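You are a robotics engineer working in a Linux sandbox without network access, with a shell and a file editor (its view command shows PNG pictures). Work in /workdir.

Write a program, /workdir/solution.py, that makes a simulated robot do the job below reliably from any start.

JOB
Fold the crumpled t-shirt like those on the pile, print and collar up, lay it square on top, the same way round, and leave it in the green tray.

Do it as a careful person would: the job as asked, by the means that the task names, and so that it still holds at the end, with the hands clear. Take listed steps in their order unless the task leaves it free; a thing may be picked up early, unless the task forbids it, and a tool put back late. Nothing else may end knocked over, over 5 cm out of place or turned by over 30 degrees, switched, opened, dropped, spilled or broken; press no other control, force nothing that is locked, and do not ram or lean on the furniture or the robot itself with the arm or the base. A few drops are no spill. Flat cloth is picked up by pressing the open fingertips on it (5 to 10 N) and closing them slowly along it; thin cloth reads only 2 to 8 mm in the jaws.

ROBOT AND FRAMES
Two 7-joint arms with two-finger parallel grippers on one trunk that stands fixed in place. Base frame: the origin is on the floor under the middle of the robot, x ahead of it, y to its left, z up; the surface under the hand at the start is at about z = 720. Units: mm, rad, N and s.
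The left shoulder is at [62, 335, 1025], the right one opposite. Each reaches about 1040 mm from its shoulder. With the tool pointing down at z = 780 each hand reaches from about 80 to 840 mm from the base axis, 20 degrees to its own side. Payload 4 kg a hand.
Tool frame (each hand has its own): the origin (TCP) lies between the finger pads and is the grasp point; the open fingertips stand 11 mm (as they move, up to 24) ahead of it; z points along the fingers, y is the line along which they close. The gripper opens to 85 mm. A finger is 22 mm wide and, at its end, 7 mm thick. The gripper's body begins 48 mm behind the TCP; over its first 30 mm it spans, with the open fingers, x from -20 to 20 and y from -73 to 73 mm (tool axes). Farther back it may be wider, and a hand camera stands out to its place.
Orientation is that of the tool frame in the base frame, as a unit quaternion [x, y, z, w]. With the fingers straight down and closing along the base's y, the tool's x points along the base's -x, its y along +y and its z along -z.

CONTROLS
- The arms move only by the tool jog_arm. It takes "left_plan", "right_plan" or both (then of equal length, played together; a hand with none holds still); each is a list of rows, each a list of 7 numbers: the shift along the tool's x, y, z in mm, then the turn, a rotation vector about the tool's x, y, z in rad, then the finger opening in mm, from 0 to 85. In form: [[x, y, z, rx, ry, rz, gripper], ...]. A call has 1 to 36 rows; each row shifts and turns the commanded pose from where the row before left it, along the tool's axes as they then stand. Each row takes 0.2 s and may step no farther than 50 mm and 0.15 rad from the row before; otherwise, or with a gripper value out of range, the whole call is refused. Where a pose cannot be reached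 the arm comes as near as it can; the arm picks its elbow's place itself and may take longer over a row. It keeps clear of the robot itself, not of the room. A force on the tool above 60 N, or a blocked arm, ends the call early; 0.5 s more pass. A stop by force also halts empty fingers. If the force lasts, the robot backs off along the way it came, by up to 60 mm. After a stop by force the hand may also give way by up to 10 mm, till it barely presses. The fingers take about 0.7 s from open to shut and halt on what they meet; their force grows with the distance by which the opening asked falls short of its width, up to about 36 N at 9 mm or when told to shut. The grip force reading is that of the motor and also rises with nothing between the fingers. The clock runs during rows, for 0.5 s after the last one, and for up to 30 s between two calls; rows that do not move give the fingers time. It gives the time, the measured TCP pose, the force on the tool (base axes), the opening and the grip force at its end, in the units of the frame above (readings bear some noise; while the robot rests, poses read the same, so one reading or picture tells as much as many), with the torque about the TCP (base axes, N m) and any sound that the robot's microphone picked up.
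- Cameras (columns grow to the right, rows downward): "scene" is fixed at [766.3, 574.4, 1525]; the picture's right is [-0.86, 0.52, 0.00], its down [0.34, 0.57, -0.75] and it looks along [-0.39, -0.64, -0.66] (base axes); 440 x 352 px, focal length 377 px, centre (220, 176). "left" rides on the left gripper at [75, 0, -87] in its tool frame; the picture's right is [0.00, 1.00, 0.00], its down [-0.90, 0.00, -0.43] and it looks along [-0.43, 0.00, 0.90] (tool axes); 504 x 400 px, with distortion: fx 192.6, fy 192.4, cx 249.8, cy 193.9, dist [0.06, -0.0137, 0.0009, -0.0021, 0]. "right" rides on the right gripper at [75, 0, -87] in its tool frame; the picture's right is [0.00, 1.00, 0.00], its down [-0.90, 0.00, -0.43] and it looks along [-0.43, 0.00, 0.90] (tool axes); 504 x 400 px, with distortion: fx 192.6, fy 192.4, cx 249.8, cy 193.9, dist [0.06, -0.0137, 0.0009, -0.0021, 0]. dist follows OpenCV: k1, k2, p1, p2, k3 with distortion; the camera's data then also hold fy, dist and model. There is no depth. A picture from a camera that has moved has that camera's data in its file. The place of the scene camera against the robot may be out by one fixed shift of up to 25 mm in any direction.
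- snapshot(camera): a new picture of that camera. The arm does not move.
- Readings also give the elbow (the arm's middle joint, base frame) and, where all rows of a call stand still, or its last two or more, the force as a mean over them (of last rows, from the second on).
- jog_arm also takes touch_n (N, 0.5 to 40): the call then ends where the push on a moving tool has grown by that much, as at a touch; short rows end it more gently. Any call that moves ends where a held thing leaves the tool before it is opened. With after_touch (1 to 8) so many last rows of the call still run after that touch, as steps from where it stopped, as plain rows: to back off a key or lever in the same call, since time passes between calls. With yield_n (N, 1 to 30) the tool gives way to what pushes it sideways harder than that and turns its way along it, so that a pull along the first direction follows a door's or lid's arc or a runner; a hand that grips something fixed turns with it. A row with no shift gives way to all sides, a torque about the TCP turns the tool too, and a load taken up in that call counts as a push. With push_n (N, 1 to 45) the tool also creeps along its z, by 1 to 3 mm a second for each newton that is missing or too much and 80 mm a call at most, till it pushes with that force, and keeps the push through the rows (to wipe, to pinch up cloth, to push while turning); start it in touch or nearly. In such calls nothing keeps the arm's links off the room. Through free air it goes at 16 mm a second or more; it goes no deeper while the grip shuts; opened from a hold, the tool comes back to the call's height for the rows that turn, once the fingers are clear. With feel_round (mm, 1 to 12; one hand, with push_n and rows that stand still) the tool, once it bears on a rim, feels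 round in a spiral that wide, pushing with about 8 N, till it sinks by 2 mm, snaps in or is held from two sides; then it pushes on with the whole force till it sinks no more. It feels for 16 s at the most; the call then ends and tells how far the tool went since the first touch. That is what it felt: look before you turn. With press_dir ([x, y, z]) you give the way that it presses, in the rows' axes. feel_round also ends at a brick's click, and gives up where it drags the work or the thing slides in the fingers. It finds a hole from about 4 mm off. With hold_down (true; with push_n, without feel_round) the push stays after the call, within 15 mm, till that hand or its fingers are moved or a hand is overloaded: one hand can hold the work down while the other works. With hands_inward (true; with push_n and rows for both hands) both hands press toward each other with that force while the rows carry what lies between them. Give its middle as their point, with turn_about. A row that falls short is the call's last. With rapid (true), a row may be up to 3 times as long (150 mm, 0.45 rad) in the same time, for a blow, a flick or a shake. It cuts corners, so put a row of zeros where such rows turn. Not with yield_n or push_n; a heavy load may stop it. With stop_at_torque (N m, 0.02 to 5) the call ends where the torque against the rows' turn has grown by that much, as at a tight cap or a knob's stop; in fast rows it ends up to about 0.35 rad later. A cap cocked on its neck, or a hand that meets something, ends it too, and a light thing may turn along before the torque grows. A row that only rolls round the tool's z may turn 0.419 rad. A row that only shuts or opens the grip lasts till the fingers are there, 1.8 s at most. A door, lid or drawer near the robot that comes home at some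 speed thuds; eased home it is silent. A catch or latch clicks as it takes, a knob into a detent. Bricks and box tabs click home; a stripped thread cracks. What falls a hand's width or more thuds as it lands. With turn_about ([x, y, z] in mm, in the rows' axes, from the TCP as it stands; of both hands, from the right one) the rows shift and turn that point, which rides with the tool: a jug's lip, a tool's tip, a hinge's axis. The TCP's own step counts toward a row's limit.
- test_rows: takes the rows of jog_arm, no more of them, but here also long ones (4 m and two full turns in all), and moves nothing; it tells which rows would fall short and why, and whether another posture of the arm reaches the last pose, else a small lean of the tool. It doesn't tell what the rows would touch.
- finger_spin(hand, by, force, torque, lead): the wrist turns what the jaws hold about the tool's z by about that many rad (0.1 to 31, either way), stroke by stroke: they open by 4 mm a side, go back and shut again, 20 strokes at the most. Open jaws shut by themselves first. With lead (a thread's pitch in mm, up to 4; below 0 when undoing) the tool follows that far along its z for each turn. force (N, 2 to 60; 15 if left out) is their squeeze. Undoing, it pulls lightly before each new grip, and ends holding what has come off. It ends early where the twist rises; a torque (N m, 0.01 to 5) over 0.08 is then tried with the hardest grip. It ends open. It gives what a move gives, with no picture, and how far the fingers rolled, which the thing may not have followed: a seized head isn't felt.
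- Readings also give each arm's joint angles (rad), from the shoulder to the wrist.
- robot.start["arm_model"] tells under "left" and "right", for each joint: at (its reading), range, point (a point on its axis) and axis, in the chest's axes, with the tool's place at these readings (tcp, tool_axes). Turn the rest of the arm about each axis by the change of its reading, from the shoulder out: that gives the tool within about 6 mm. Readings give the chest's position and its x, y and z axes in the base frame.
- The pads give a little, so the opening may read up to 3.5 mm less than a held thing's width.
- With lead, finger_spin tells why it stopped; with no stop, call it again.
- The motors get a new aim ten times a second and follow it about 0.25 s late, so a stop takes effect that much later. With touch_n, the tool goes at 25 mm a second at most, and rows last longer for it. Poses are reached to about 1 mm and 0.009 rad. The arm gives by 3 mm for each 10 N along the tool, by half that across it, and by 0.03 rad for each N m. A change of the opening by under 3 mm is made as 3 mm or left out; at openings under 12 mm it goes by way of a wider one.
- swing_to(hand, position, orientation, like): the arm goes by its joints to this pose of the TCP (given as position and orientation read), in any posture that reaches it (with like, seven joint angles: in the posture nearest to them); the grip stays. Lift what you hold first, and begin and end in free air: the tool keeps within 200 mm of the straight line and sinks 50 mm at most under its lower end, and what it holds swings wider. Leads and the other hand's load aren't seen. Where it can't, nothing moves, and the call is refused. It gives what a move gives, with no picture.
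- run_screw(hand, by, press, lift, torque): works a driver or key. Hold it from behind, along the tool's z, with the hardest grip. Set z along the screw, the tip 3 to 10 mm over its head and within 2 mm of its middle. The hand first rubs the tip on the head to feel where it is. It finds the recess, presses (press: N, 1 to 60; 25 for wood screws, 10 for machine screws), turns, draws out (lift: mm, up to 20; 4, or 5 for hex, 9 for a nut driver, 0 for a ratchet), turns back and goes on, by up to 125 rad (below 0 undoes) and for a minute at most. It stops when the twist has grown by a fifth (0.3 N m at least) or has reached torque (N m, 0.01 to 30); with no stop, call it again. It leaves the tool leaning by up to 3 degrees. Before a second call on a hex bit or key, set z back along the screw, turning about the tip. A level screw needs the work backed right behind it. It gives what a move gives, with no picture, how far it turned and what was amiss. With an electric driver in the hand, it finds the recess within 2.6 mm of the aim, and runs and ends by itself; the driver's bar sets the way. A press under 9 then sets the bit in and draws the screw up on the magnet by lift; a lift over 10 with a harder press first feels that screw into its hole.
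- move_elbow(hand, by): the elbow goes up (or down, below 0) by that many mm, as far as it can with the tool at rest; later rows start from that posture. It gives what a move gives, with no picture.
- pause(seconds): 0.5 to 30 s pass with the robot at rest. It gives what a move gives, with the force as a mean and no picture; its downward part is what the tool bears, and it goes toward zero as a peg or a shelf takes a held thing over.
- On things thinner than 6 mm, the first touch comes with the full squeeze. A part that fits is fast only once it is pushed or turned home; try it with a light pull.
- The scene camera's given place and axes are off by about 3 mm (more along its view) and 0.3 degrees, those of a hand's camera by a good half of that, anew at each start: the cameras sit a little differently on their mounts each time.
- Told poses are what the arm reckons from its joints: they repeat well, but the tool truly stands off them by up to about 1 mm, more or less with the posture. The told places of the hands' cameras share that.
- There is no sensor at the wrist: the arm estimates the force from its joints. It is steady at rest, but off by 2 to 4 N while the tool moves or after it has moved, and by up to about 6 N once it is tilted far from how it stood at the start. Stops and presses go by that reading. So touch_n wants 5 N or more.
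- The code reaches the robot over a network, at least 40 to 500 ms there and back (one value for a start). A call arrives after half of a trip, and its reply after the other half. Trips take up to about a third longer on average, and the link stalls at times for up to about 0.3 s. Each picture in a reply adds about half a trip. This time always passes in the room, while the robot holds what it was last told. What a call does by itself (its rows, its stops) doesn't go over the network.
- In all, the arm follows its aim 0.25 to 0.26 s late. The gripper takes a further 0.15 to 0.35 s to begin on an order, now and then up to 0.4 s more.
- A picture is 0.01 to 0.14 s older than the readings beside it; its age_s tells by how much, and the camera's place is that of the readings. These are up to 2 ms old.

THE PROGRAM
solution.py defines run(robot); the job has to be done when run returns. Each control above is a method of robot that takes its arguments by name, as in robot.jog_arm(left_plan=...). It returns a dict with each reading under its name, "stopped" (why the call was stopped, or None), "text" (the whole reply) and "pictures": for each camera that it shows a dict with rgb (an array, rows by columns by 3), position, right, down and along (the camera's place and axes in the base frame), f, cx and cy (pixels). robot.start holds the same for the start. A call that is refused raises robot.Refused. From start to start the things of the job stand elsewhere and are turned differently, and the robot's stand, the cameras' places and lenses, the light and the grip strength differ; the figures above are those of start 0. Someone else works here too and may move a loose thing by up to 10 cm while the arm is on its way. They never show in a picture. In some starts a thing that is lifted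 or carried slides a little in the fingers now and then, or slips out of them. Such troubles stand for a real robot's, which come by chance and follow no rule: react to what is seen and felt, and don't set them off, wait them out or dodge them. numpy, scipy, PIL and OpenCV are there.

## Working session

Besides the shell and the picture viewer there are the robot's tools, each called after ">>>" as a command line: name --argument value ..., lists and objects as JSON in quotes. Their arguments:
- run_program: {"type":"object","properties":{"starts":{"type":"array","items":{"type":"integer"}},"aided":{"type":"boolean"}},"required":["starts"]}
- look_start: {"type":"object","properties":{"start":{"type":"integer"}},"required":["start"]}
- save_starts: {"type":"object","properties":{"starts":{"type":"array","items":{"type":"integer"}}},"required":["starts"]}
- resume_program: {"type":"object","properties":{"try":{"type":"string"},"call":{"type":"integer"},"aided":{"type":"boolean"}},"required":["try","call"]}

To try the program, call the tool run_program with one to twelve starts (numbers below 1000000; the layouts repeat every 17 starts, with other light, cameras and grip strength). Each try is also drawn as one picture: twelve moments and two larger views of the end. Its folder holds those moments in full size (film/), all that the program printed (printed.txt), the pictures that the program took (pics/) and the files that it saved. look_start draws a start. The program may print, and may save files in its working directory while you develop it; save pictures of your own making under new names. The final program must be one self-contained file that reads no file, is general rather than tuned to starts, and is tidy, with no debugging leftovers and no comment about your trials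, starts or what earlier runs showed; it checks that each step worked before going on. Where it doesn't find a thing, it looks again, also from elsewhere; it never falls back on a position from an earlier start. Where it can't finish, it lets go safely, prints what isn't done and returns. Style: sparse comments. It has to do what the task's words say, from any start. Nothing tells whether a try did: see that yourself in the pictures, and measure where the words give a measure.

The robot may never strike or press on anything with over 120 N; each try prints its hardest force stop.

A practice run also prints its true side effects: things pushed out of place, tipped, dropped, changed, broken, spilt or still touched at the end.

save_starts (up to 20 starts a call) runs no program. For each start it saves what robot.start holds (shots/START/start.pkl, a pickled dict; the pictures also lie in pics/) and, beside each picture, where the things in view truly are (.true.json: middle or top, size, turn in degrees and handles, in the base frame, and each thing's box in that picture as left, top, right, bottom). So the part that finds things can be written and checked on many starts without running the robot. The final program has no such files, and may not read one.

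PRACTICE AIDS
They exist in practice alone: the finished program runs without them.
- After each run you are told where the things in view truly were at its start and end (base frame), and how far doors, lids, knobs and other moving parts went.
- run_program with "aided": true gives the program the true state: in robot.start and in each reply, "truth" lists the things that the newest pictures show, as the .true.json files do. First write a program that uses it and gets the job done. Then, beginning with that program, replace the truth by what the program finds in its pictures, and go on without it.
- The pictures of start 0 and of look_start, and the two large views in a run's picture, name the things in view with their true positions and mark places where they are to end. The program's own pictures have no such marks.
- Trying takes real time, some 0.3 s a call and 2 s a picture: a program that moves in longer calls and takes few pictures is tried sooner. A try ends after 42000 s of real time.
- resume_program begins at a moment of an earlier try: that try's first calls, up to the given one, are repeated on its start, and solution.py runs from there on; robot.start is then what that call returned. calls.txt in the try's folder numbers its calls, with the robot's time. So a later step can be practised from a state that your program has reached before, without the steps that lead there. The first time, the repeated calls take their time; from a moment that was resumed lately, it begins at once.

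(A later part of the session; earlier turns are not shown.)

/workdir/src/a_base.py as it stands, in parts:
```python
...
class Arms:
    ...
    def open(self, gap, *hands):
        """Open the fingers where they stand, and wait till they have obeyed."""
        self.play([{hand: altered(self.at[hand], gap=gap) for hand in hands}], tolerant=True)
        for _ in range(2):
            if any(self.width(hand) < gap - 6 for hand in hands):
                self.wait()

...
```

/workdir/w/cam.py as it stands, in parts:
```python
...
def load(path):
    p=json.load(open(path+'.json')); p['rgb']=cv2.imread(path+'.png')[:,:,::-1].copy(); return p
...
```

>>> run_program --starts '[170,171,172,173,174,175,176,177,178,179,180,181]'

```text
start 170: the program ran to its end; ended at 327 s after 212 calls; force stops 0; side effects: none; picture: runs/018_start170/film.png
truly, at the start (base frame, mm): shirt tray top [645.0, -444.0, 724.0], turned 38.0 degrees; yellow t-shirt middle [432.0, 206.0, 755.0], its own corners (two of the hem, then the upper outer ends) [[421.0, 106.0, 729.0], [464.0, 188.0, 725.0], [523.0, 247.0, 730.0], [333.0, 205.0, 725.0]], the middle of its top edge [435.0, 305.0, 730.0], 22% lying open; washing basket middle [426.0, 208.0, 742.0], turned -111.0 degrees; folded yellow t-shirt middle [646.0, -452.0, 754.0], turned 39.0 degrees; folded yellow t-shirt middle [654.0, -445.0, 734.0], turned 37.0 degrees; green tray middle [645.0, -444.0, 750.0], turned 38.0 degrees
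truly, at the end (base frame, mm): yellow t-shirt middle [645.0, -460.0, 777.0], its own corners (two of the hem, then the upper outer ends) [[566.0, -415.0, 772.0], [655.0, -358.0, 774.0], [595.0, -458.0, 783.0], [624.0, -440.0, 773.0]], the middle of its top edge [591.0, -381.0, 766.0], 30% lying open; folded yellow t-shirt middle [645.0, -451.0, 754.0], turned 40.0 degrees; folded yellow t-shirt middle [653.0, -444.0, 734.0], turned 37.0 degrees; green tray middle [645.0, -443.0, 750.0], turned 39.0 degrees; washing basket middle [426.0, 209.0, 742.0], turned -111.0 degrees

start 171: the program ran to its end; ended at 547 s after 312 calls; force stops 0; side effects: none; picture: runs/018_start171/film.png
truly, at the start (base frame, mm): shirt tray top [728.0, -159.0, 724.0], turned 79.0 degrees; yellow t-shirt middle [376.0, 440.0, 755.0], its own corners (two of the hem, then the upper outer ends) [[383.0, 339.0, 729.0], [411.0, 428.0, 725.0], [458.0, 497.0, 730.0], [279.0, 421.0, 725.0]], the middle of its top edge [361.0, 538.0, 730.0], 23% lying open; washing basket middle [370.0, 441.0, 742.0], turned -100.0 degrees
truly, at the end (base frame, mm): shirt tray top [730.0, -158.0, 724.0], turned 79.0 degrees; yellow t-shirt middle [749.0, -162.0, 777.0], its own corners (two of the hem, then the upper outer ends) [[647.0, -182.0, 774.0], [673.0, -97.0, 775.0], [780.0, -140.0, 770.0], [755.0, -192.0, 773.0]], the middle of its top edge [661.0, -147.0, 771.0], 29% lying open; washing basket middle [370.0, 441.0, 742.0], turned -100.0 degrees
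Trying again: no print shows on the folded shirt.

start 172: the program ran to its end; ended at 420 s after 227 calls; force stops 0; side effects: none; picture: runs/018_start172/film.png
truly, at the start (base frame, mm): shirt tray top [669.0, -712.0, 724.0], turned 41.0 degrees; yellow t-shirt middle [433.0, -100.0, 755.0], its own corners (two of the hem, then the upper outer ends) [[425.0, -200.0, 729.0], [465.0, -117.0, 725.0], [522.0, -56.0, 730.0], [334.0, -104.0, 725.0]], the middle of its top edge [432.0, -1.0, 730.0], 23% lying open; washing basket middle [427.0, -98.0, 742.0], turned -109.0 degrees; folded yellow t-shirt middle [671.0, -720.0, 754.0], turned 42.0 degrees; folded yellow t-shirt middle [680.0, -714.0, 734.0], turned 40.0 degrees; green tray middle [669.0, -712.0, 750.0], turned 41.0 degrees
truly, at the end (base frame, mm): yellow t-shirt middle [675.0, -725.0, 777.0], its own corners (two of the hem, then the upper outer ends) [[578.0, -691.0, 774.0], [659.0, -639.0, 775.0], [681.0, -681.0, 772.0], [672.0, -696.0, 769.0]], the middle of its top edge [604.0, -658.0, 767.0], 29% lying open

start 173: the program ran to its end; ended at 458 s after 259 calls; force stops 0; side effects: none; picture: runs/018_start173/film.png
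truly, at the start (base frame, mm): shirt tray top [613.0, 201.0, 724.0], turned 155.0 degrees; yellow t-shirt middle [404.0, 549.0, 755.0], its own corners (two of the hem, then the upper outer ends) [[431.0, 452.0, 729.0], [440.0, 544.0, 725.0], [473.0, 621.0, 730.0], [312.0, 512.0, 725.0]], the middle of its top edge [369.0, 642.0, 730.0], 22% lying open; washing basket middle [397.0, 549.0, 742.0], turned -89.0 degrees; folded yellow t-shirt middle [620.0, 205.0, 754.0], turned 156.0 degrees; folded yellow t-shirt middle [611.0, 207.0, 734.0], turned 154.0 degrees; green tray middle [613.0, 201.0, 750.0], turned 155.0 degrees
truly, at the end (base frame, mm): yellow t-shirt middle [623.0, 215.0, 777.0], its own corners (two of the hem, then the upper outer ends) [[622.0, 117.0, 774.0], [559.0, 148.0, 773.0], [624.0, 211.0, 773.0], [586.0, 199.0, 775.0]], the middle of its top edge [582.0, 129.0, 772.0], 28% lying open; washing basket middle [398.0, 550.0, 742.0], turned -90.0 degrees; folded yellow t-shirt middle [619.0, 206.0, 754.0], turned 156.0 degrees; folded yellow t-shirt middle [610.0, 208.0, 734.0], turned 154.0 degrees; green tray middle [613.0, 202.0, 750.0], turned 155.0 degrees

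start 174: the program ran to its end; ended at 317 s after 213 calls; force stops 0; side effects: none; picture: runs/018_start174/film.png
truly, at the start (base frame, mm): shirt tray top [681.0, -376.0, 724.0], turned 16.0 degrees; yellow t-shirt middle [440.0, 353.0, 755.0], its own corners (two of the hem, then the upper outer ends) [[433.0, 253.0, 729.0], [473.0, 337.0, 725.0], [529.0, 398.0, 730.0], [341.0, 349.0, 725.0]], the middle of its top edge [439.0, 453.0, 730.0], 22% lying open; washing basket middle [434.0, 355.0, 742.0], turned -108.0 degrees; folded yellow t-shirt middle [679.0, -384.0, 754.0], turned 17.0 degrees; folded yellow t-shirt middle [680.0, -377.0, 734.0], turned 14.0 degrees; green tray middle [681.0, -376.0, 750.0], turned 16.0 degrees
truly, at the end (base frame, mm): yellow t-shirt middle [680.0, -392.0, 777.0], its own corners (two of the hem, then the upper outer ends) [[616.0, -317.0, 774.0], [692.0, -294.0, 774.0], [627.0, -372.0, 784.0], [654.0, -420.0, 774.0]], the middle of its top edge [655.0, -302.0, 772.0], 28% lying open; washing basket middle [435.0, 358.0, 742.0], turned -108.0 degrees; folded yellow t-shirt middle [681.0, -387.0, 754.0], turned 17.0 degrees; folded yellow t-shirt middle [682.0, -380.0, 734.0], turned 14.0 degrees; green tray middle [683.0, -380.0, 750.0], turned 16.0 degrees

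start 175: the program ran to its end; ended at 335 s after 223 calls; force stops 0; side effects: none; picture: runs/018_start175/film.png
truly, at the start (base frame, mm): shirt tray top [706.0, -485.0, 724.0], turned -71.0 degrees; yellow t-shirt middle [451.0, 217.0, 755.0], its own corners (two of the hem, then the upper outer ends) [[457.0, 116.0, 729.0], [485.0, 205.0, 725.0], [533.0, 273.0, 730.0], [353.0, 199.0, 725.0]], the middle of its top edge [436.0, 315.0, 730.0], 23% lying open; washing basket middle [444.0, 218.0, 742.0], turned -101.0 degrees; folded yellow t-shirt middle [699.0, -484.0, 754.0], turned -69.0 degrees
truly, at the end (base frame, mm): yellow t-shirt middle [692.0, -485.0, 777.0], its own corners (two of the hem, then the upper outer ends) [[753.0, -390.0, 771.0], [785.0, -491.0, 773.0], [730.0, -529.0, 774.0], [646.0, -467.0, 778.0]], the middle of its top edge [777.0, -441.0, 769.0], 30% lying open; washing basket middle [446.0, 220.0, 742.0], turned -101.0 degrees; folded yellow t-shirt middle [696.0, -482.0, 754.0], turned -70.0 degrees; folded yellow t-shirt middle [703.0, -482.0, 734.0], turned -72.0 degrees; green tray middle [704.0, -484.0, 750.0], turned -71.0 degrees

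start 176: the program ran to its end; ended at 332 s after 206 calls; force stops 0; side effects: none; picture: runs/018_start176/film.png
truly, at the start (base frame, mm): shirt tray top [703.0, -355.0, 724.0], turned -67.0 degrees; yellow t-shirt middle [520.0, 386.0, 755.0], its own corners (two of the hem, then the upper outer ends) [[504.0, 287.0, 729.0], [551.0, 366.0, 725.0], [613.0, 422.0, 730.0], [421.0, 390.0, 725.0]], the middle of its top edge [528.0, 485.0, 730.0], 23% lying open; washing basket middle [514.0, 388.0, 742.0], turned -114.0 degrees; folded yellow t-shirt middle [695.0, -354.0, 754.0], turned -66.0 degrees; folded yellow t-shirt middle [702.0, -354.0, 734.0], turned -68.0 degrees; green tray middle [703.0, -355.0, 750.0], turned -67.0 degrees
truly, at the end (base frame, mm): yellow t-shirt middle [688.0, -364.0, 777.0], its own corners (two of the hem, then the upper outer ends) [[742.0, -296.0, 773.0], [778.0, -375.0, 772.0], [706.0, -360.0, 770.0], [672.0, -327.0, 780.0]], the middle of its top edge [775.0, -312.0, 766.0], 29% lying open; washing basket middle [517.0, 393.0, 742.0], turned -113.0 degrees; folded yellow t-shirt middle [697.0, -356.0, 754.0], turned -66.0 degrees; folded yellow t-shirt middle [704.0, -356.0, 734.0], turned -69.0 degrees; green tray middle [705.0, -356.0, 750.0], turned -67.0 degrees

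start 177: the program ran to its end; ended at 738 s after 361 calls; force stops 0; side effects: none; picture: runs/018_start177/film.png
truly, at the start (base frame, mm): shirt tray top [750.0, -343.0, 724.0], turned 56.0 degrees; yellow t-shirt middle [562.0, 127.0, 755.0], its own corners (two of the hem, then the upper outer ends) [[594.0, 31.0, 729.0], [598.0, 124.0, 725.0], [627.0, 202.0, 730.0], [473.0, 85.0, 725.0]], the middle of its top edge [523.0, 218.0, 730.0], 23% lying open; washing basket middle [556.0, 126.0, 742.0], turned -86.0 degrees; folded yellow t-shirt middle [753.0, -350.0, 754.0], turned 57.0 degrees; folded yellow t-shirt middle [757.0, -345.0, 734.0], turned 55.0 degrees; green tray middle [750.0, -343.0, 750.0], turned 56.0 degrees
truly, at the end (base frame, mm): yellow t-shirt middle [764.0, -354.0, 777.0], its own corners (two of the hem, then the upper outer ends) [[677.0, -333.0, 775.0], [720.0, -278.0, 774.0], [767.0, -299.0, 774.0], [750.0, -389.0, 773.0]], the middle of its top edge [683.0, -302.0, 767.0], 29% lying open; folded yellow t-shirt middle [756.0, -349.0, 754.0], turned 57.0 degrees; folded yellow t-shirt middle [761.0, -344.0, 734.0], turned 55.0 degrees; green tray middle [753.0, -342.0, 750.0], turned 56.0 degrees; washing basket middle [555.0, 127.0, 742.0], turned -86.0 degrees

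start 178: the program ran to its end; ended at 367 s after 245 calls; force stops 0; side effects: none; picture: runs/018_start178/film.png
truly, at the start (base frame, mm): shirt tray top [553.0, -288.0, 724.0], turned -66.0 degrees; yellow t-shirt middle [440.0, 339.0, 755.0], its own corners (two of the hem, then the upper outer ends) [[472.0, 244.0, 729.0], [476.0, 336.0, 725.0], [504.0, 415.0, 730.0], [350.0, 297.0, 725.0]], the middle of its top edge [400.0, 430.0, 730.0], 23% lying open; folded yellow t-shirt middle [545.0, -287.0, 754.0], turned -64.0 degrees; washing basket middle [433.0, 338.0, 742.0], turned -86.0 degrees; folded yellow t-shirt middle [552.0, -288.0, 734.0], turned -67.0 degrees; green tray middle [553.0, -288.0, 750.0], turned -66.0 degrees
truly, at the end (base frame, mm): yellow t-shirt middle [547.0, -297.0, 778.0], its own corners (two of the hem, then the upper outer ends) [[608.0, -222.0, 774.0], [639.0, -287.0, 775.0], [527.0, -358.0, 781.0], [576.0, -283.0, 769.0]], the middle of its top edge [633.0, -255.0, 772.0], 28% lying open; folded yellow t-shirt middle [547.0, -289.0, 754.0], turned -64.0 degrees; washing basket middle [434.0, 341.0, 742.0], turned -85.0 degrees; folded yellow t-shirt middle [554.0, -290.0, 734.0], turned -66.0 degrees; green tray middle [555.0, -290.0, 750.0], turned -65.0 degrees

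start 179: the program ran to its end; ended at 367 s after 206 calls; force stops 0; side effects: none; picture: runs/018_start179/film.png
truly, at the start (base frame, mm): shirt tray top [575.0, -421.0, 724.0], turned -108.0 degrees; yellow t-shirt middle [536.0, 170.0, 755.0], its own corners (two of the hem, then the upper outer ends) [[515.0, 71.0, 729.0], [565.0, 149.0, 725.0], [630.0, 202.0, 730.0], [437.0, 178.0, 725.0]], the middle of its top edge [547.0, 269.0, 730.0], 23% lying open; folded yellow t-shirt middle [570.0, -415.0, 754.0], turned -107.0 degrees; folded yellow t-shirt middle [571.0, -424.0, 734.0], turned -110.0 degrees; green tray middle [575.0, -421.0, 750.0], turned -108.0 degrees; washing basket middle [529.0, 173.0, 742.0], turned -116.0 degrees
truly, at the end (base frame, mm): yellow t-shirt middle [566.0, -411.0, 777.0], its own corners (two of the hem, then the upper outer ends) [[670.0, -392.0, 774.0], [633.0, -473.0, 773.0], [549.0, -451.0, 773.0], [579.0, -372.0, 777.0]], the middle of its top edge [658.0, -440.0, 772.0], 29% lying open; folded yellow t-shirt middle [574.0, -414.0, 754.0], turned -107.0 degrees; folded yellow t-shirt middle [575.0, -422.0, 734.0], turned -110.0 degrees; green tray middle [579.0, -420.0, 750.0], turned -108.0 degrees; washing basket middle [529.0, 172.0, 742.0], turned -117.0 degrees

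start 180: the program ran to its end; ended at 689 s after 417 calls; force stops 0; side effects: none; picture: runs/018_start180/film.png
truly, at the start (base frame, mm): shirt tray top [546.0, -276.0, 724.0], turned -81.0 degrees; yellow t-shirt middle [508.0, 373.0, 755.0], its own corners (two of the hem, then the upper outer ends) [[554.0, 283.0, 729.0], [545.0, 376.0, 725.0], [562.0, 457.0, 730.0], [426.0, 318.0, 725.0]], the middle of its top edge [456.0, 458.0, 730.0], 23% lying open; washing basket middle [502.0, 372.0, 742.0], turned -78.0 degrees; folded yellow t-shirt middle [539.0, -273.0, 754.0], turned -79.0 degrees; folded yellow t-shirt middle [546.0, -275.0, 734.0], turned -82.0 degrees; green tray middle [546.0, -276.0, 750.0], turned -81.0 degrees
truly, at the end (base frame, mm): yellow t-shirt middle [538.0, -279.0, 777.0], its own corners (two of the hem, then the upper outer ends) [[620.0, -220.0, 771.0], [630.0, -290.0, 775.0], [548.0, -344.0, 773.0], [584.0, -300.0, 773.0]], the middle of its top edge [627.0, -256.0, 773.0], 29% lying open; washing basket middle [502.0, 372.0, 742.0], turned -78.0 degrees; folded yellow t-shirt middle [539.0, -275.0, 754.0], turned -79.0 degrees; folded yellow t-shirt middle [546.0, -277.0, 734.0], turned -81.0 degrees; green tray middle [546.0, -278.0, 750.0], turned -80.0 degrees
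Trying again: the hands cannot make the move.

start 181: the program ran to its end; ended at 654 s after 434 calls; force stops 0; side effects: none; picture: runs/018_start181/film.png
truly, at the start (base frame, mm): shirt tray top [501.0, -169.0, 724.0], turned -63.0 degrees; yellow t-shirt middle [429.0, 493.0, 755.0], its own corners (two of the hem, then the upper outer ends) [[425.0, 392.0, 729.0], [462.0, 478.0, 725.0], [517.0, 541.0, 730.0], [330.0, 485.0, 725.0]], the middle of its top edge [424.0, 592.0, 730.0], 22% lying open; folded yellow t-shirt middle [493.0, -169.0, 754.0], turned -61.0 degrees; washing basket middle [423.0, 495.0, 742.0], turned -107.0 degrees; folded yellow t-shirt middle [500.0, -171.0, 734.0], turned -64.0 degrees; green tray middle [501.0, -169.0, 750.0], turned -63.0 degrees
truly, at the end (base frame, mm): yellow t-shirt middle [490.0, -169.0, 776.0], its own corners (two of the hem, then the upper outer ends) [[554.0, -85.0, 776.0], [599.0, -157.0, 771.0], [513.0, -124.0, 776.0], [506.0, -204.0, 778.0]], the middle of its top edge [563.0, -108.0, 772.0], 29% lying open; washing basket middle [423.0, 495.0, 742.0], turned -107.0 degrees; folded yellow t-shirt middle [493.0, -167.0, 754.0], turned -61.0 degrees; folded yellow t-shirt middle [500.0, -169.0, 734.0], turned -64.0 degrees; green tray middle [501.0, -168.0, 750.0], turned -62.0 degrees
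Trying again: the shirt does not lie neatly on the pile.
```

```bash
cd /workdir
python3 w/t40.py w/o1.png 018_start170:645,-451,40 018_start171:752,-166,80 018_start172:671,-720,42 018_start173:619,206,156 018_start174:681,-387,17 018_start175:696,-482,-70 018_start176:697,-356,-66 018_start177:756,-349,57 018_start178:547,-289,-64 018_start179:574,-414,-107 018_start180:539,-275,-79 018_start181:493,-167,-61; cat w/t40.py
```

```text
018_start170 extent 208 x 191 edges vs pile: fold +1 collar +8 right +7 left +4 bar [15.  2.] turn -4 deg relief [782. 788. 792.] own overhang 8
018_start171 extent 192 x 180 edges vs pile: fold -14 collar +7 right +3 left -3 bar [19. -4.] turn 1 deg relief [778. 788. 796.] own overhang 5
018_start172 extent 196 x 192 edges vs pile: fold -1 collar -2 right +4 left +8 bar [12.  7.] turn -0 deg relief [784. 788. 796.] own overhang 3
018_start173 extent 199 x 183 edges vs pile: fold +5 collar -5 right +0 left +3 bar [ 4. -5.] turn 0 deg relief [786. 798. 804.] own overhang 4
018_start174 extent 196 x 183 edges vs pile: fold -3 collar -0 right -4 left +6 bar [7. 3.] turn 0 deg relief [780. 792. 798.] own overhang 4
018_start175 extent 201 x 196 edges vs pile: fold -2 collar +3 right +8 left +8 bar [17. -1.] turn 0 deg relief [778. 792. 800.] own overhang 4
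018_start176 extent 210 x 184 edges vs pile: fold +6 collar +5 right +4 left +0 bar [16.  9.] turn 3 deg relief [784. 790. 798.] own overhang 5
018_start177 extent 199 x 187 edges vs pile: fold -0 collar -0 right +3 left +4 bar [12.  1.] turn 0 deg relief [782. 790. 796.] own overhang 5
018_start178 extent 198 x 191 edges vs pile: fold -7 collar +6 right +11 left +1 bar [ 17. -10.] turn 0 deg relief [786. 794. 806.] own overhang 5
018_start179 extent 200 x 190 edges vs pile: fold +5 collar -5 right -4 left +14 bar [3. 6.] turn -1 deg relief [780. 788. 794.] own overhang 4
018_start180 extent 197 x 193 edges vs pile: fold -7 collar +5 right +6 left +7 bar [16.  5.] turn 0 deg relief [782. 788. 800.] own overhang 4
018_start181 extent 197 x 184 edges vs pile: fold -3 collar +1 right +2 left +2 bar [ 6. 11.] turn 3 deg relief [784. 792. 796.] own overhang 3
# final state against the true pile: out run:x,y,turned ...
import sys; sys.path.insert(0,'/workdir/w')
from seq import *
from t15 import aligned, box
T=[]
for a in sys.argv[2:]:
    run,p=a.split(':'); x,y,t=map(float,p.split(',')); c=np.array([x,y]); an=np.radians(t+90)
    fs=[f for f in sorted(glob.glob(f'/workdir/runs/{run}/pics/*.png')) if 'scene' not in f]
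    near=[f for f in fs if (lambda q:dist(q[:2],c)<230 and 980<q[2]<1130)(np.array(load(f[:-4])['position']))][-2:]
    vs=[View(load(f[:-4])) for f in near]; top=pile_in(vs,container(vs,'tray')); F=frame_of(heading(an))
    e=(outline(cloth_in(vs,779,depth_in(container(vs,'tray'))>-30))-c)@F.T; lo,hi=e.min(0),e.max(0)
    r=relief(vs,spots_round(c,heading(an),140,120))
    print(run,'extent %.0f x %.0f'%tuple(hi-lo),'edges vs pile: fold %+.0f collar %+.0f right %+.0f left %+.0f'%(-lo[0]-99.5,hi[0]-99.5,-lo[1]-90,hi[1]-90),
      'bar',((top.bar-c)@F.T).round(),'turn %.0f deg'%np.degrees(wrap(angle_of(top.way)-an)),'relief',np.percentile(r,(2,50,98)),'own overhang %.0f'%top.overhang(top.edge))
    for f in near:
        im=box(aligned(f,c,an,780,135,0.8),199,180,(255,0,0),0.8); cv2.putText(im,run+' '+os.path.basename(f),(3,14),0,.45,(255,255,255)); T.append(im)
tile(T,6,sys.argv[1])
```

View /workdir/w/o1.png

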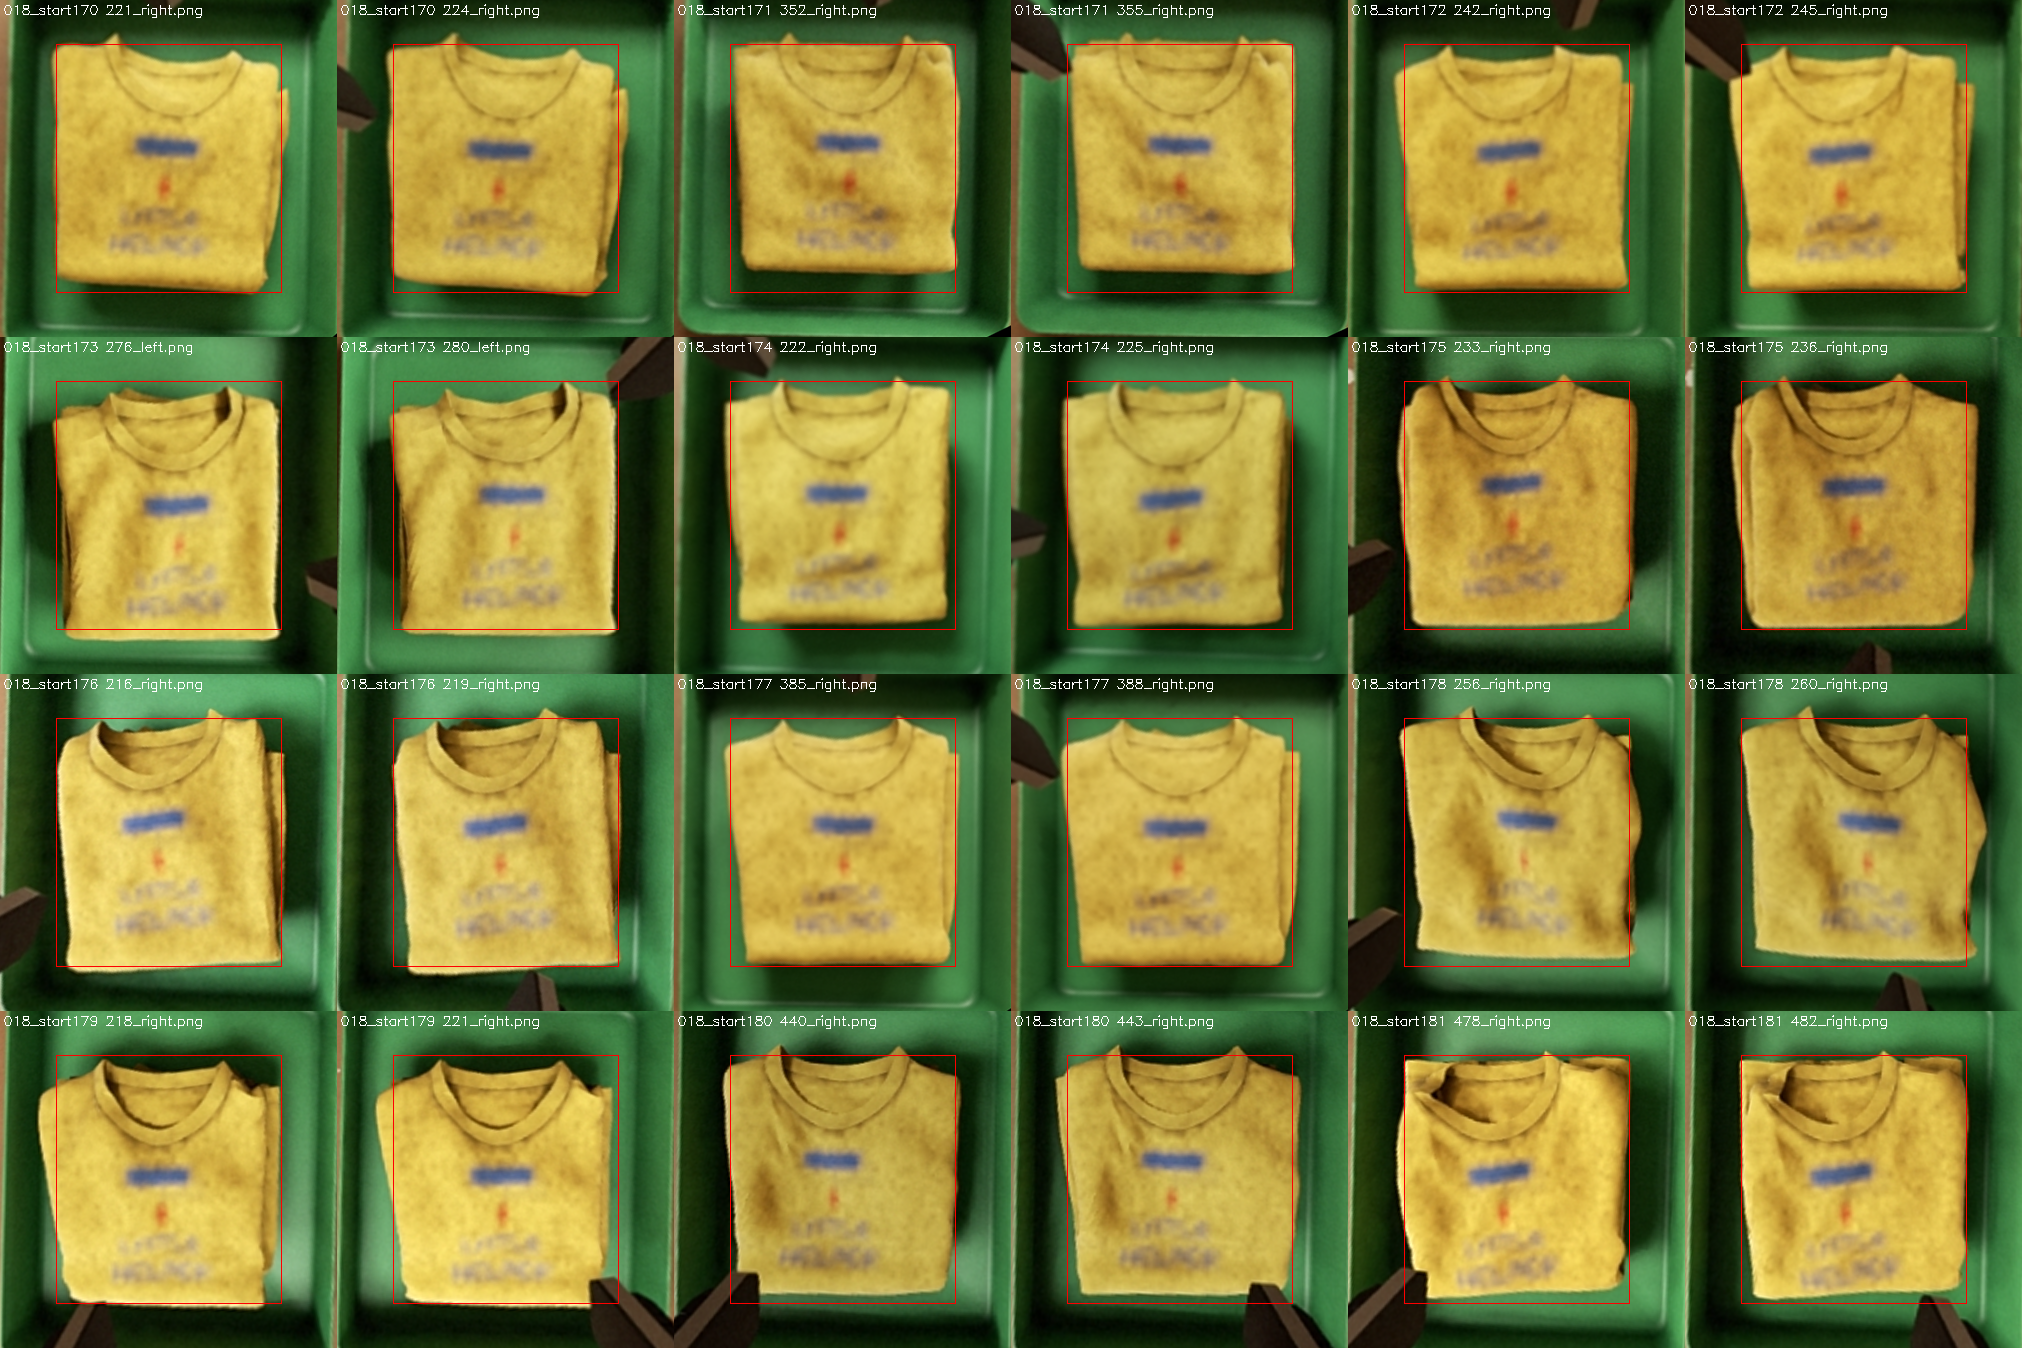

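```bash
cd /workdir && ls shots | tr '\n' ' '; echo; python3 - <<'EOF'
import json,glob
for s in ('1','171'):
    for f in glob.glob(f'shots/{s}/pics/*.true.json'):
        d=json.load(open(f)); d=d if isinstance(d,list) else d.get('things',d)
        for x in d:
            if isinstance(x,dict) and ('folded' in x.get('name','') or 'tray' in x.get('name','')): print(f,x)
EOF
grep -h truepile runs/*_start{1,18,35,52,69,86,103,120,137,154}/log.txt 2>/dev/null | sort | uniq -c | head; for r in 171 177 180 181; do echo == $r; cat runs/018_start$r/printed.txt; ls runs/018_start$r/pics | wc -l; done; cat w/t41.py
```

```text
0 1 10 11 12 13 14 15 16 2 3 4 5 6 7 8 9 
shots/1/pics/000_scene.true.json {'name': 'shirt tray', 'top': [728.0, -159.0, 724.0], 'size': [264.0, 314.0], 'yaw': 79.0}
shots/1/pics/000_scene.true.json {'name': 'folded yellow t-shirt', 'centre': [734.0, -165.0, 754.0], 'size': [180.0, 199.0, 20.0], 'yaw': 80.0, 'tilt': 0, 'foot_top_z': [744.0, 765.0], 'box': [64, 148, 131, 192]}
shots/1/pics/000_scene.true.json {'name': 'folded yellow t-shirt', 'centre': [731.0, -157.0, 734.0], 'size': [180.0, 199.0, 20.0], 'yaw': 78.0, 'tilt': 0, 'foot_top_z': [721.0, 746.0], 'box': [68, 157, 134, 198]}
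shots/1/pics/000_scene.true.json {'name': 'green tray', 'centre': [728.0, -159.0, 750.0], 'size': [270.0, 320.0, 60.0], 'yaw': 79.0, 'tilt': 0, 'foot_top_z': [720.0, 780.0], 'box': [37, 129, 159, 218]}
shots/1/pics/000_right.true.json {'name': 'shirt tray', 'top': [728.0, -159.0, 724.0], 'size': [264.0, 314.0], 'yaw': 79.0}
shots/1/pics/000_right.true.json {'name': 'folded yellow t-shirt', 'centre': [734.0, -165.0, 754.0], 'size': [180.0, 199.0, 20.0], 'yaw': 80.0, 'tilt': 0, 'foot_top_z': [744.0, 765.0], 'box': [155, 248, 234, 316]}
shots/1/pics/000_right.true.json {'name': 'folded yellow t-shirt', 'centre': [731.0, -157.0, 734.0], 'size': [180.0, 199.0, 20.0], 'yaw': 78.0, 'tilt': 0, 'foot_top_z': [721.0, 746.0], 'box': [178, 234, 239, 289]}
shots/1/pics/000_right.true.json {'name': 'green tray', 'centre': [728.0, -159.0, 750.0], 'size': [270.0, 320.0, 60.0], 'yaw': 79.0, 'tilt': 0, 'foot_top_z': [720.0, 780.0], 'box': [106, 199, 269, 342]}
shots/1/pics/000_left.true.json {'name': 'shirt tray', 'top': [728.0, -159.0, 724.0], 'size': [264.0, 314.0], 'yaw': 79.0}
shots/1/pics/000_left.true.json {'name': 'folded yellow t-shirt', 'centre': [734.0, -165.0, 754.0], 'size': [180.0, 199.0, 20.0], 'yaw': 80.0, 'tilt': 0, 'foot_top_z': [744.0, 765.0], 'box': [-22, 233, 13, 305]}
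shots/1/pics/000_left.true.json {'name': 'folded yellow t-shirt', 'centre': [731.0, -157.0, 734.0], 'size': [180.0, 199.0, 20.0], 'yaw': 78.0, 'tilt': 0, 'foot_top_z': [721.0, 746.0], 'box': [-21, 221, 21, 295]}
shots/1/pics/000_left.true.json {'name': 'green tray', 'centre': [728.0, -159.0, 750.0], 'size': [270.0, 320.0, 60.0], 'yaw': 79.0, 'tilt': 0, 'foot_top_z': [720.0, 780.0], 'box': [-22, 188, 56, 333]}
      1   truepile [401.0, -210.0, 754.0] 57
      1   truepile [402.0, -211.0, 754.0] 57
      1   truepile [403.0, -229.0, 754.0] 58
      1   truepile [411.0, -217.0, 754.0] 152
      1   truepile [663.0, -426.0, 754.0] 80
      1   truepile [664.0, -421.0, 754.0] 80
      1   truepile [664.0, -423.0, 754.0] 80
      1   truepile [664.0, -424.0, 754.0] 80
      1   truepile [732.0, -161.0, 754.0] 80
      1   truepile [733.0, -162.0, 754.0] 80
== 171
Trying again: no print shows on the folded shirt.
162
== 177
154
== 180
Trying again: the hands cannot make the move.
210
== 181
Trying again: the shirt does not lie neatly on the pile.
226
# raw pictures by file number: run:a,b,c
import sys; sys.path.insert(0,'/workdir/w')
from seq import *
T=[]
for a in sys.argv[2:]:
    run,r=a.split(':')
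    for i in r.split(','):
        f=glob.glob(f'/workdir/runs/{run}/pics/{int(i):03d}_*.png')[0]
        im=cv2.resize(cv2.imread(f)[:,:,::-1],(504,400)).copy(); cv2.putText(im,'%s #%s'%(run[4:],i),(3,14),0,.5,(255,255,255)); T.append(im)
tile(T,4,sys.argv[1])
```

View /workdir/runs/018_start171/film.png

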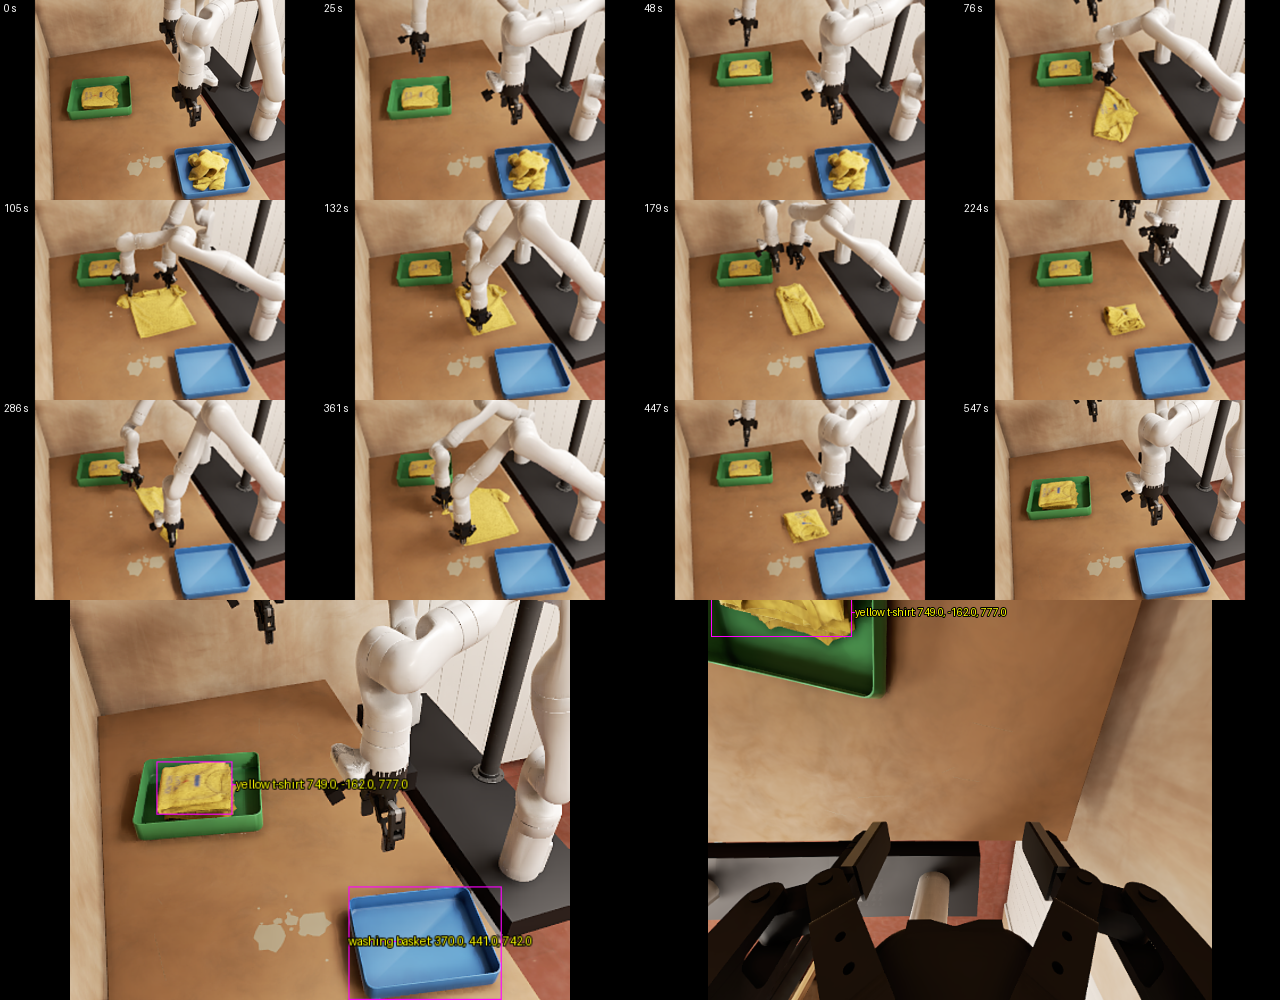

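```bash
cd /workdir && python3 w/t40.py w/o2.png 018_start171:736,-164,80; head -c 1500 runs/018_start171/calls.txt; echo; awk '{print}' runs/018_start171/calls.txt | sed -n 95,135p | cut -c1-200; ls runs/018_start171/pics | tr '\n' ' '
```

```text
018_start171 extent 192 x 180 edges vs pile: fold +2 collar -9 right +4 left -4 bar [ 3. -5.] turn 1 deg relief [772. 788. 796.] own overhang 5
1 3.2 s jog_arm
2 4.6 s pause
3 4.9 s snapshot
4 5.4 s snapshot
5 7.4 s jog_arm
6 8.8 s pause
7 9.0 s snapshot
8 11.0 s jog_arm
9 12.3 s pause
10 12.6 s snapshot
11 15.0 s jog_arm
12 16.3 s pause
13 16.7 s snapshot
14 19.1 s jog_arm
15 20.4 s pause
16 20.7 s snapshot
17 24.7 s jog_arm
18 26.0 s pause
19 26.2 s snapshot
20 27.4 s jog_arm
21 28.8 s pause
22 29.2 s snapshot
23 30.7 s jog_arm
24 32.7 s move_elbow
25 33.9 s jog_arm
26 36.1 s jog_arm
27 37.7 s jog_arm
28 40.3 s jog_arm
29 41.9 s jog_arm
30 43.2 s jog_arm
31 44.9 s jog_arm
32 46.1 s pause
33 46.5 s snapshot
34 48.5 s jog_arm
35 49.9 s pause
36 50.2 s snapshot
37 52.8 s jog_arm
38 54.1 s pause
39 54.4 s snapshot
40 56.7 s jog_arm
41 58.0 s pause
42 58.3 s snapshot
43 61.9 s jog_arm
44 63.1 s jog_arm
45 65.5 s jog_arm
46 67.6 s jog_arm
47 75.8 s jog_arm
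48 77.3 s jog_arm
49 79.0 s jog_arm
50 82.4 s jog_arm
51 83.7 s pause
52 84.0 s snapshot
53 84.5 s snapshot
54 88.4 s jog_arm
55 90.3 s move_elbow
56 92.0 s jog_arm
57 93.8 s jog_arm
58 95.1 s pause
59 96.4 s pause
60 104.9 s jog_arm
61 106.5 s jog_arm
62 108.2 s jog_arm
63 111.4 s jog_arm
64 112.8 s pause
65 113.0 s snapshot
66 113.5 s snapshot
67 117.6 s jog_arm
68 120.0 s move_elbow
69 121.8 s move_elbow
70 123.5 s jog_arm
71 125.4 s jog_arm
72 128.7 s jog_arm
73 129.9 s pause
74 130.2 s snapshot
75 130.7 s snapshot
76 132.1 s jog_arm
77 133.4 s pause
78 133.8 s snapshot
79 134.2 s snapshot
80 135.6 s jog_arm
81 136.9 s pause
82 137.2 s snapshot
83 137.6 s snapshot

95 157.2 s snapshot
96 157.8 s snapshot
97 159.2 s jog_arm
98 160.5 s pause
99 160.8 s snapshot
100 161.3 s snapshot
101 162.8 s jog_arm
102 164.2 s pause
103 164.5 s snapshot
104 165.0 s snapshot
105 166.8 s jog_arm
106 169.3 s jog_arm
107 172.1 s jog_arm
108 173.4 s pause
109 173.9 s snapshot
110 174.3 s snapshot
111 178.6 s jog_arm
112 180.7 s move_elbow
113 183.2 s jog_arm
114 185.2 s jog_arm
115 187.1 s jog_arm
116 188.9 s jog_arm
117 190.2 s pause
118 191.5 s pause
119 193.9 s jog_arm
120 195.3 s jog_arm
121 198.2 s jog_arm
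122 201.1 s jog_arm
123 202.8 s jog_arm
124 204.4 s jog_arm
125 208.3 s jog_arm
126 209.6 s pause
127 209.9 s snapshot
128 210.4 s snapshot
129 211.8 s jog_arm
130 212.8 s jog_arm
131 215.5 s jog_arm
132 216.8 s pause
133 217.1 s snapshot
134 219.1 s jog_arm
135 220.4 s pause
000_left.json 000_left.png 000_right.json 000_right.png 000_scene.json 000_scene.png 003_left.json 003_left.png 004_right.json 004_right.png 008_right.json 008_right.png 012_right.json 012_right.png 016_left.json 016_left.png 019_left.json 019_left.png 023_right.json 023_right.png 026_right.json 026_right.png 040_right.json 040_right.png 044_right.json 044_right.png 048_left.json 048_left.png 051_left.json 051_left.png 065_left.json 065_left.png 066_right.json 066_right.png 082_left.json 082_left.png 083_right.json 083_right.png 093_left.json 093_left.png 094_right.json 094_right.png 098_left.json 098_left.png 099_right.json 099_right.png 102_left.json 102_left.png 103_right.json 103_right.png 109_left.json 109_left.png 110_right.json 110_right.png 117_left.json 117_left.png 118_right.json 118_right.png 122_left.json 122_left.png 123_right.json 123_right.png 126_left.json 126_left.png 127_right.json 127_right.png 133_left.json 133_left.png 134_right.json 134_right.png 154_left.json 154_left.png 155_right.json 155_right.png 161_right.json 161_right.png 164_right.json 164_right.png 168_left.json 168_left.png 169_right.json 169_right.png 182_left.json 182_left.png 183_right.json 183_right.png 195_left.json 195_left.png 196_right.json 196_right.png 207_left.json 207_left.png 208_right.json 208_right.png 218_left.json 218_left.png 219_right.json 219_right.png 229_left.json 229_left.png 230_right.json 230_right.png 239_left.json 239_left.png 240_right.json 240_right.png 243_left.json 243_left.png 244_right.json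 244_right.png 247_left.json 247_left.png 248_right.json 248_right.png 254_left.json 254_left.png 255_right.json 255_right.png 261_left.json 261_left.png 262_right.json 262_right.png 268_left.json 268_left.png 269_right.json 269_right.png 282_left.json 282_left.png 283_right.json 283_right.png 286_right.json 286_right.png 289_right.json 289_right.png 292_right.json 292_right.png 296_right.json 296_right.png 306_right.json 306_right.png 310_right.json 310_right.png 313_right.json 313_right.png 316_right.json 316_right.png 319_left.json 319_left.png 320_right.json 320_right.png 332_right.json 332_right.png 335_right.json 335_right.png 338_right.json 338_right.png 341_right.json 341_right.png 352_right.json 352_right.png 355_right.json 355_right.png 
```

```bash
cd /workdir && python3 w/t41.py w/o2.png 018_start171:82,83,109,110,133,134,154,155,168,169,282,283
```

```text
(no output)
```

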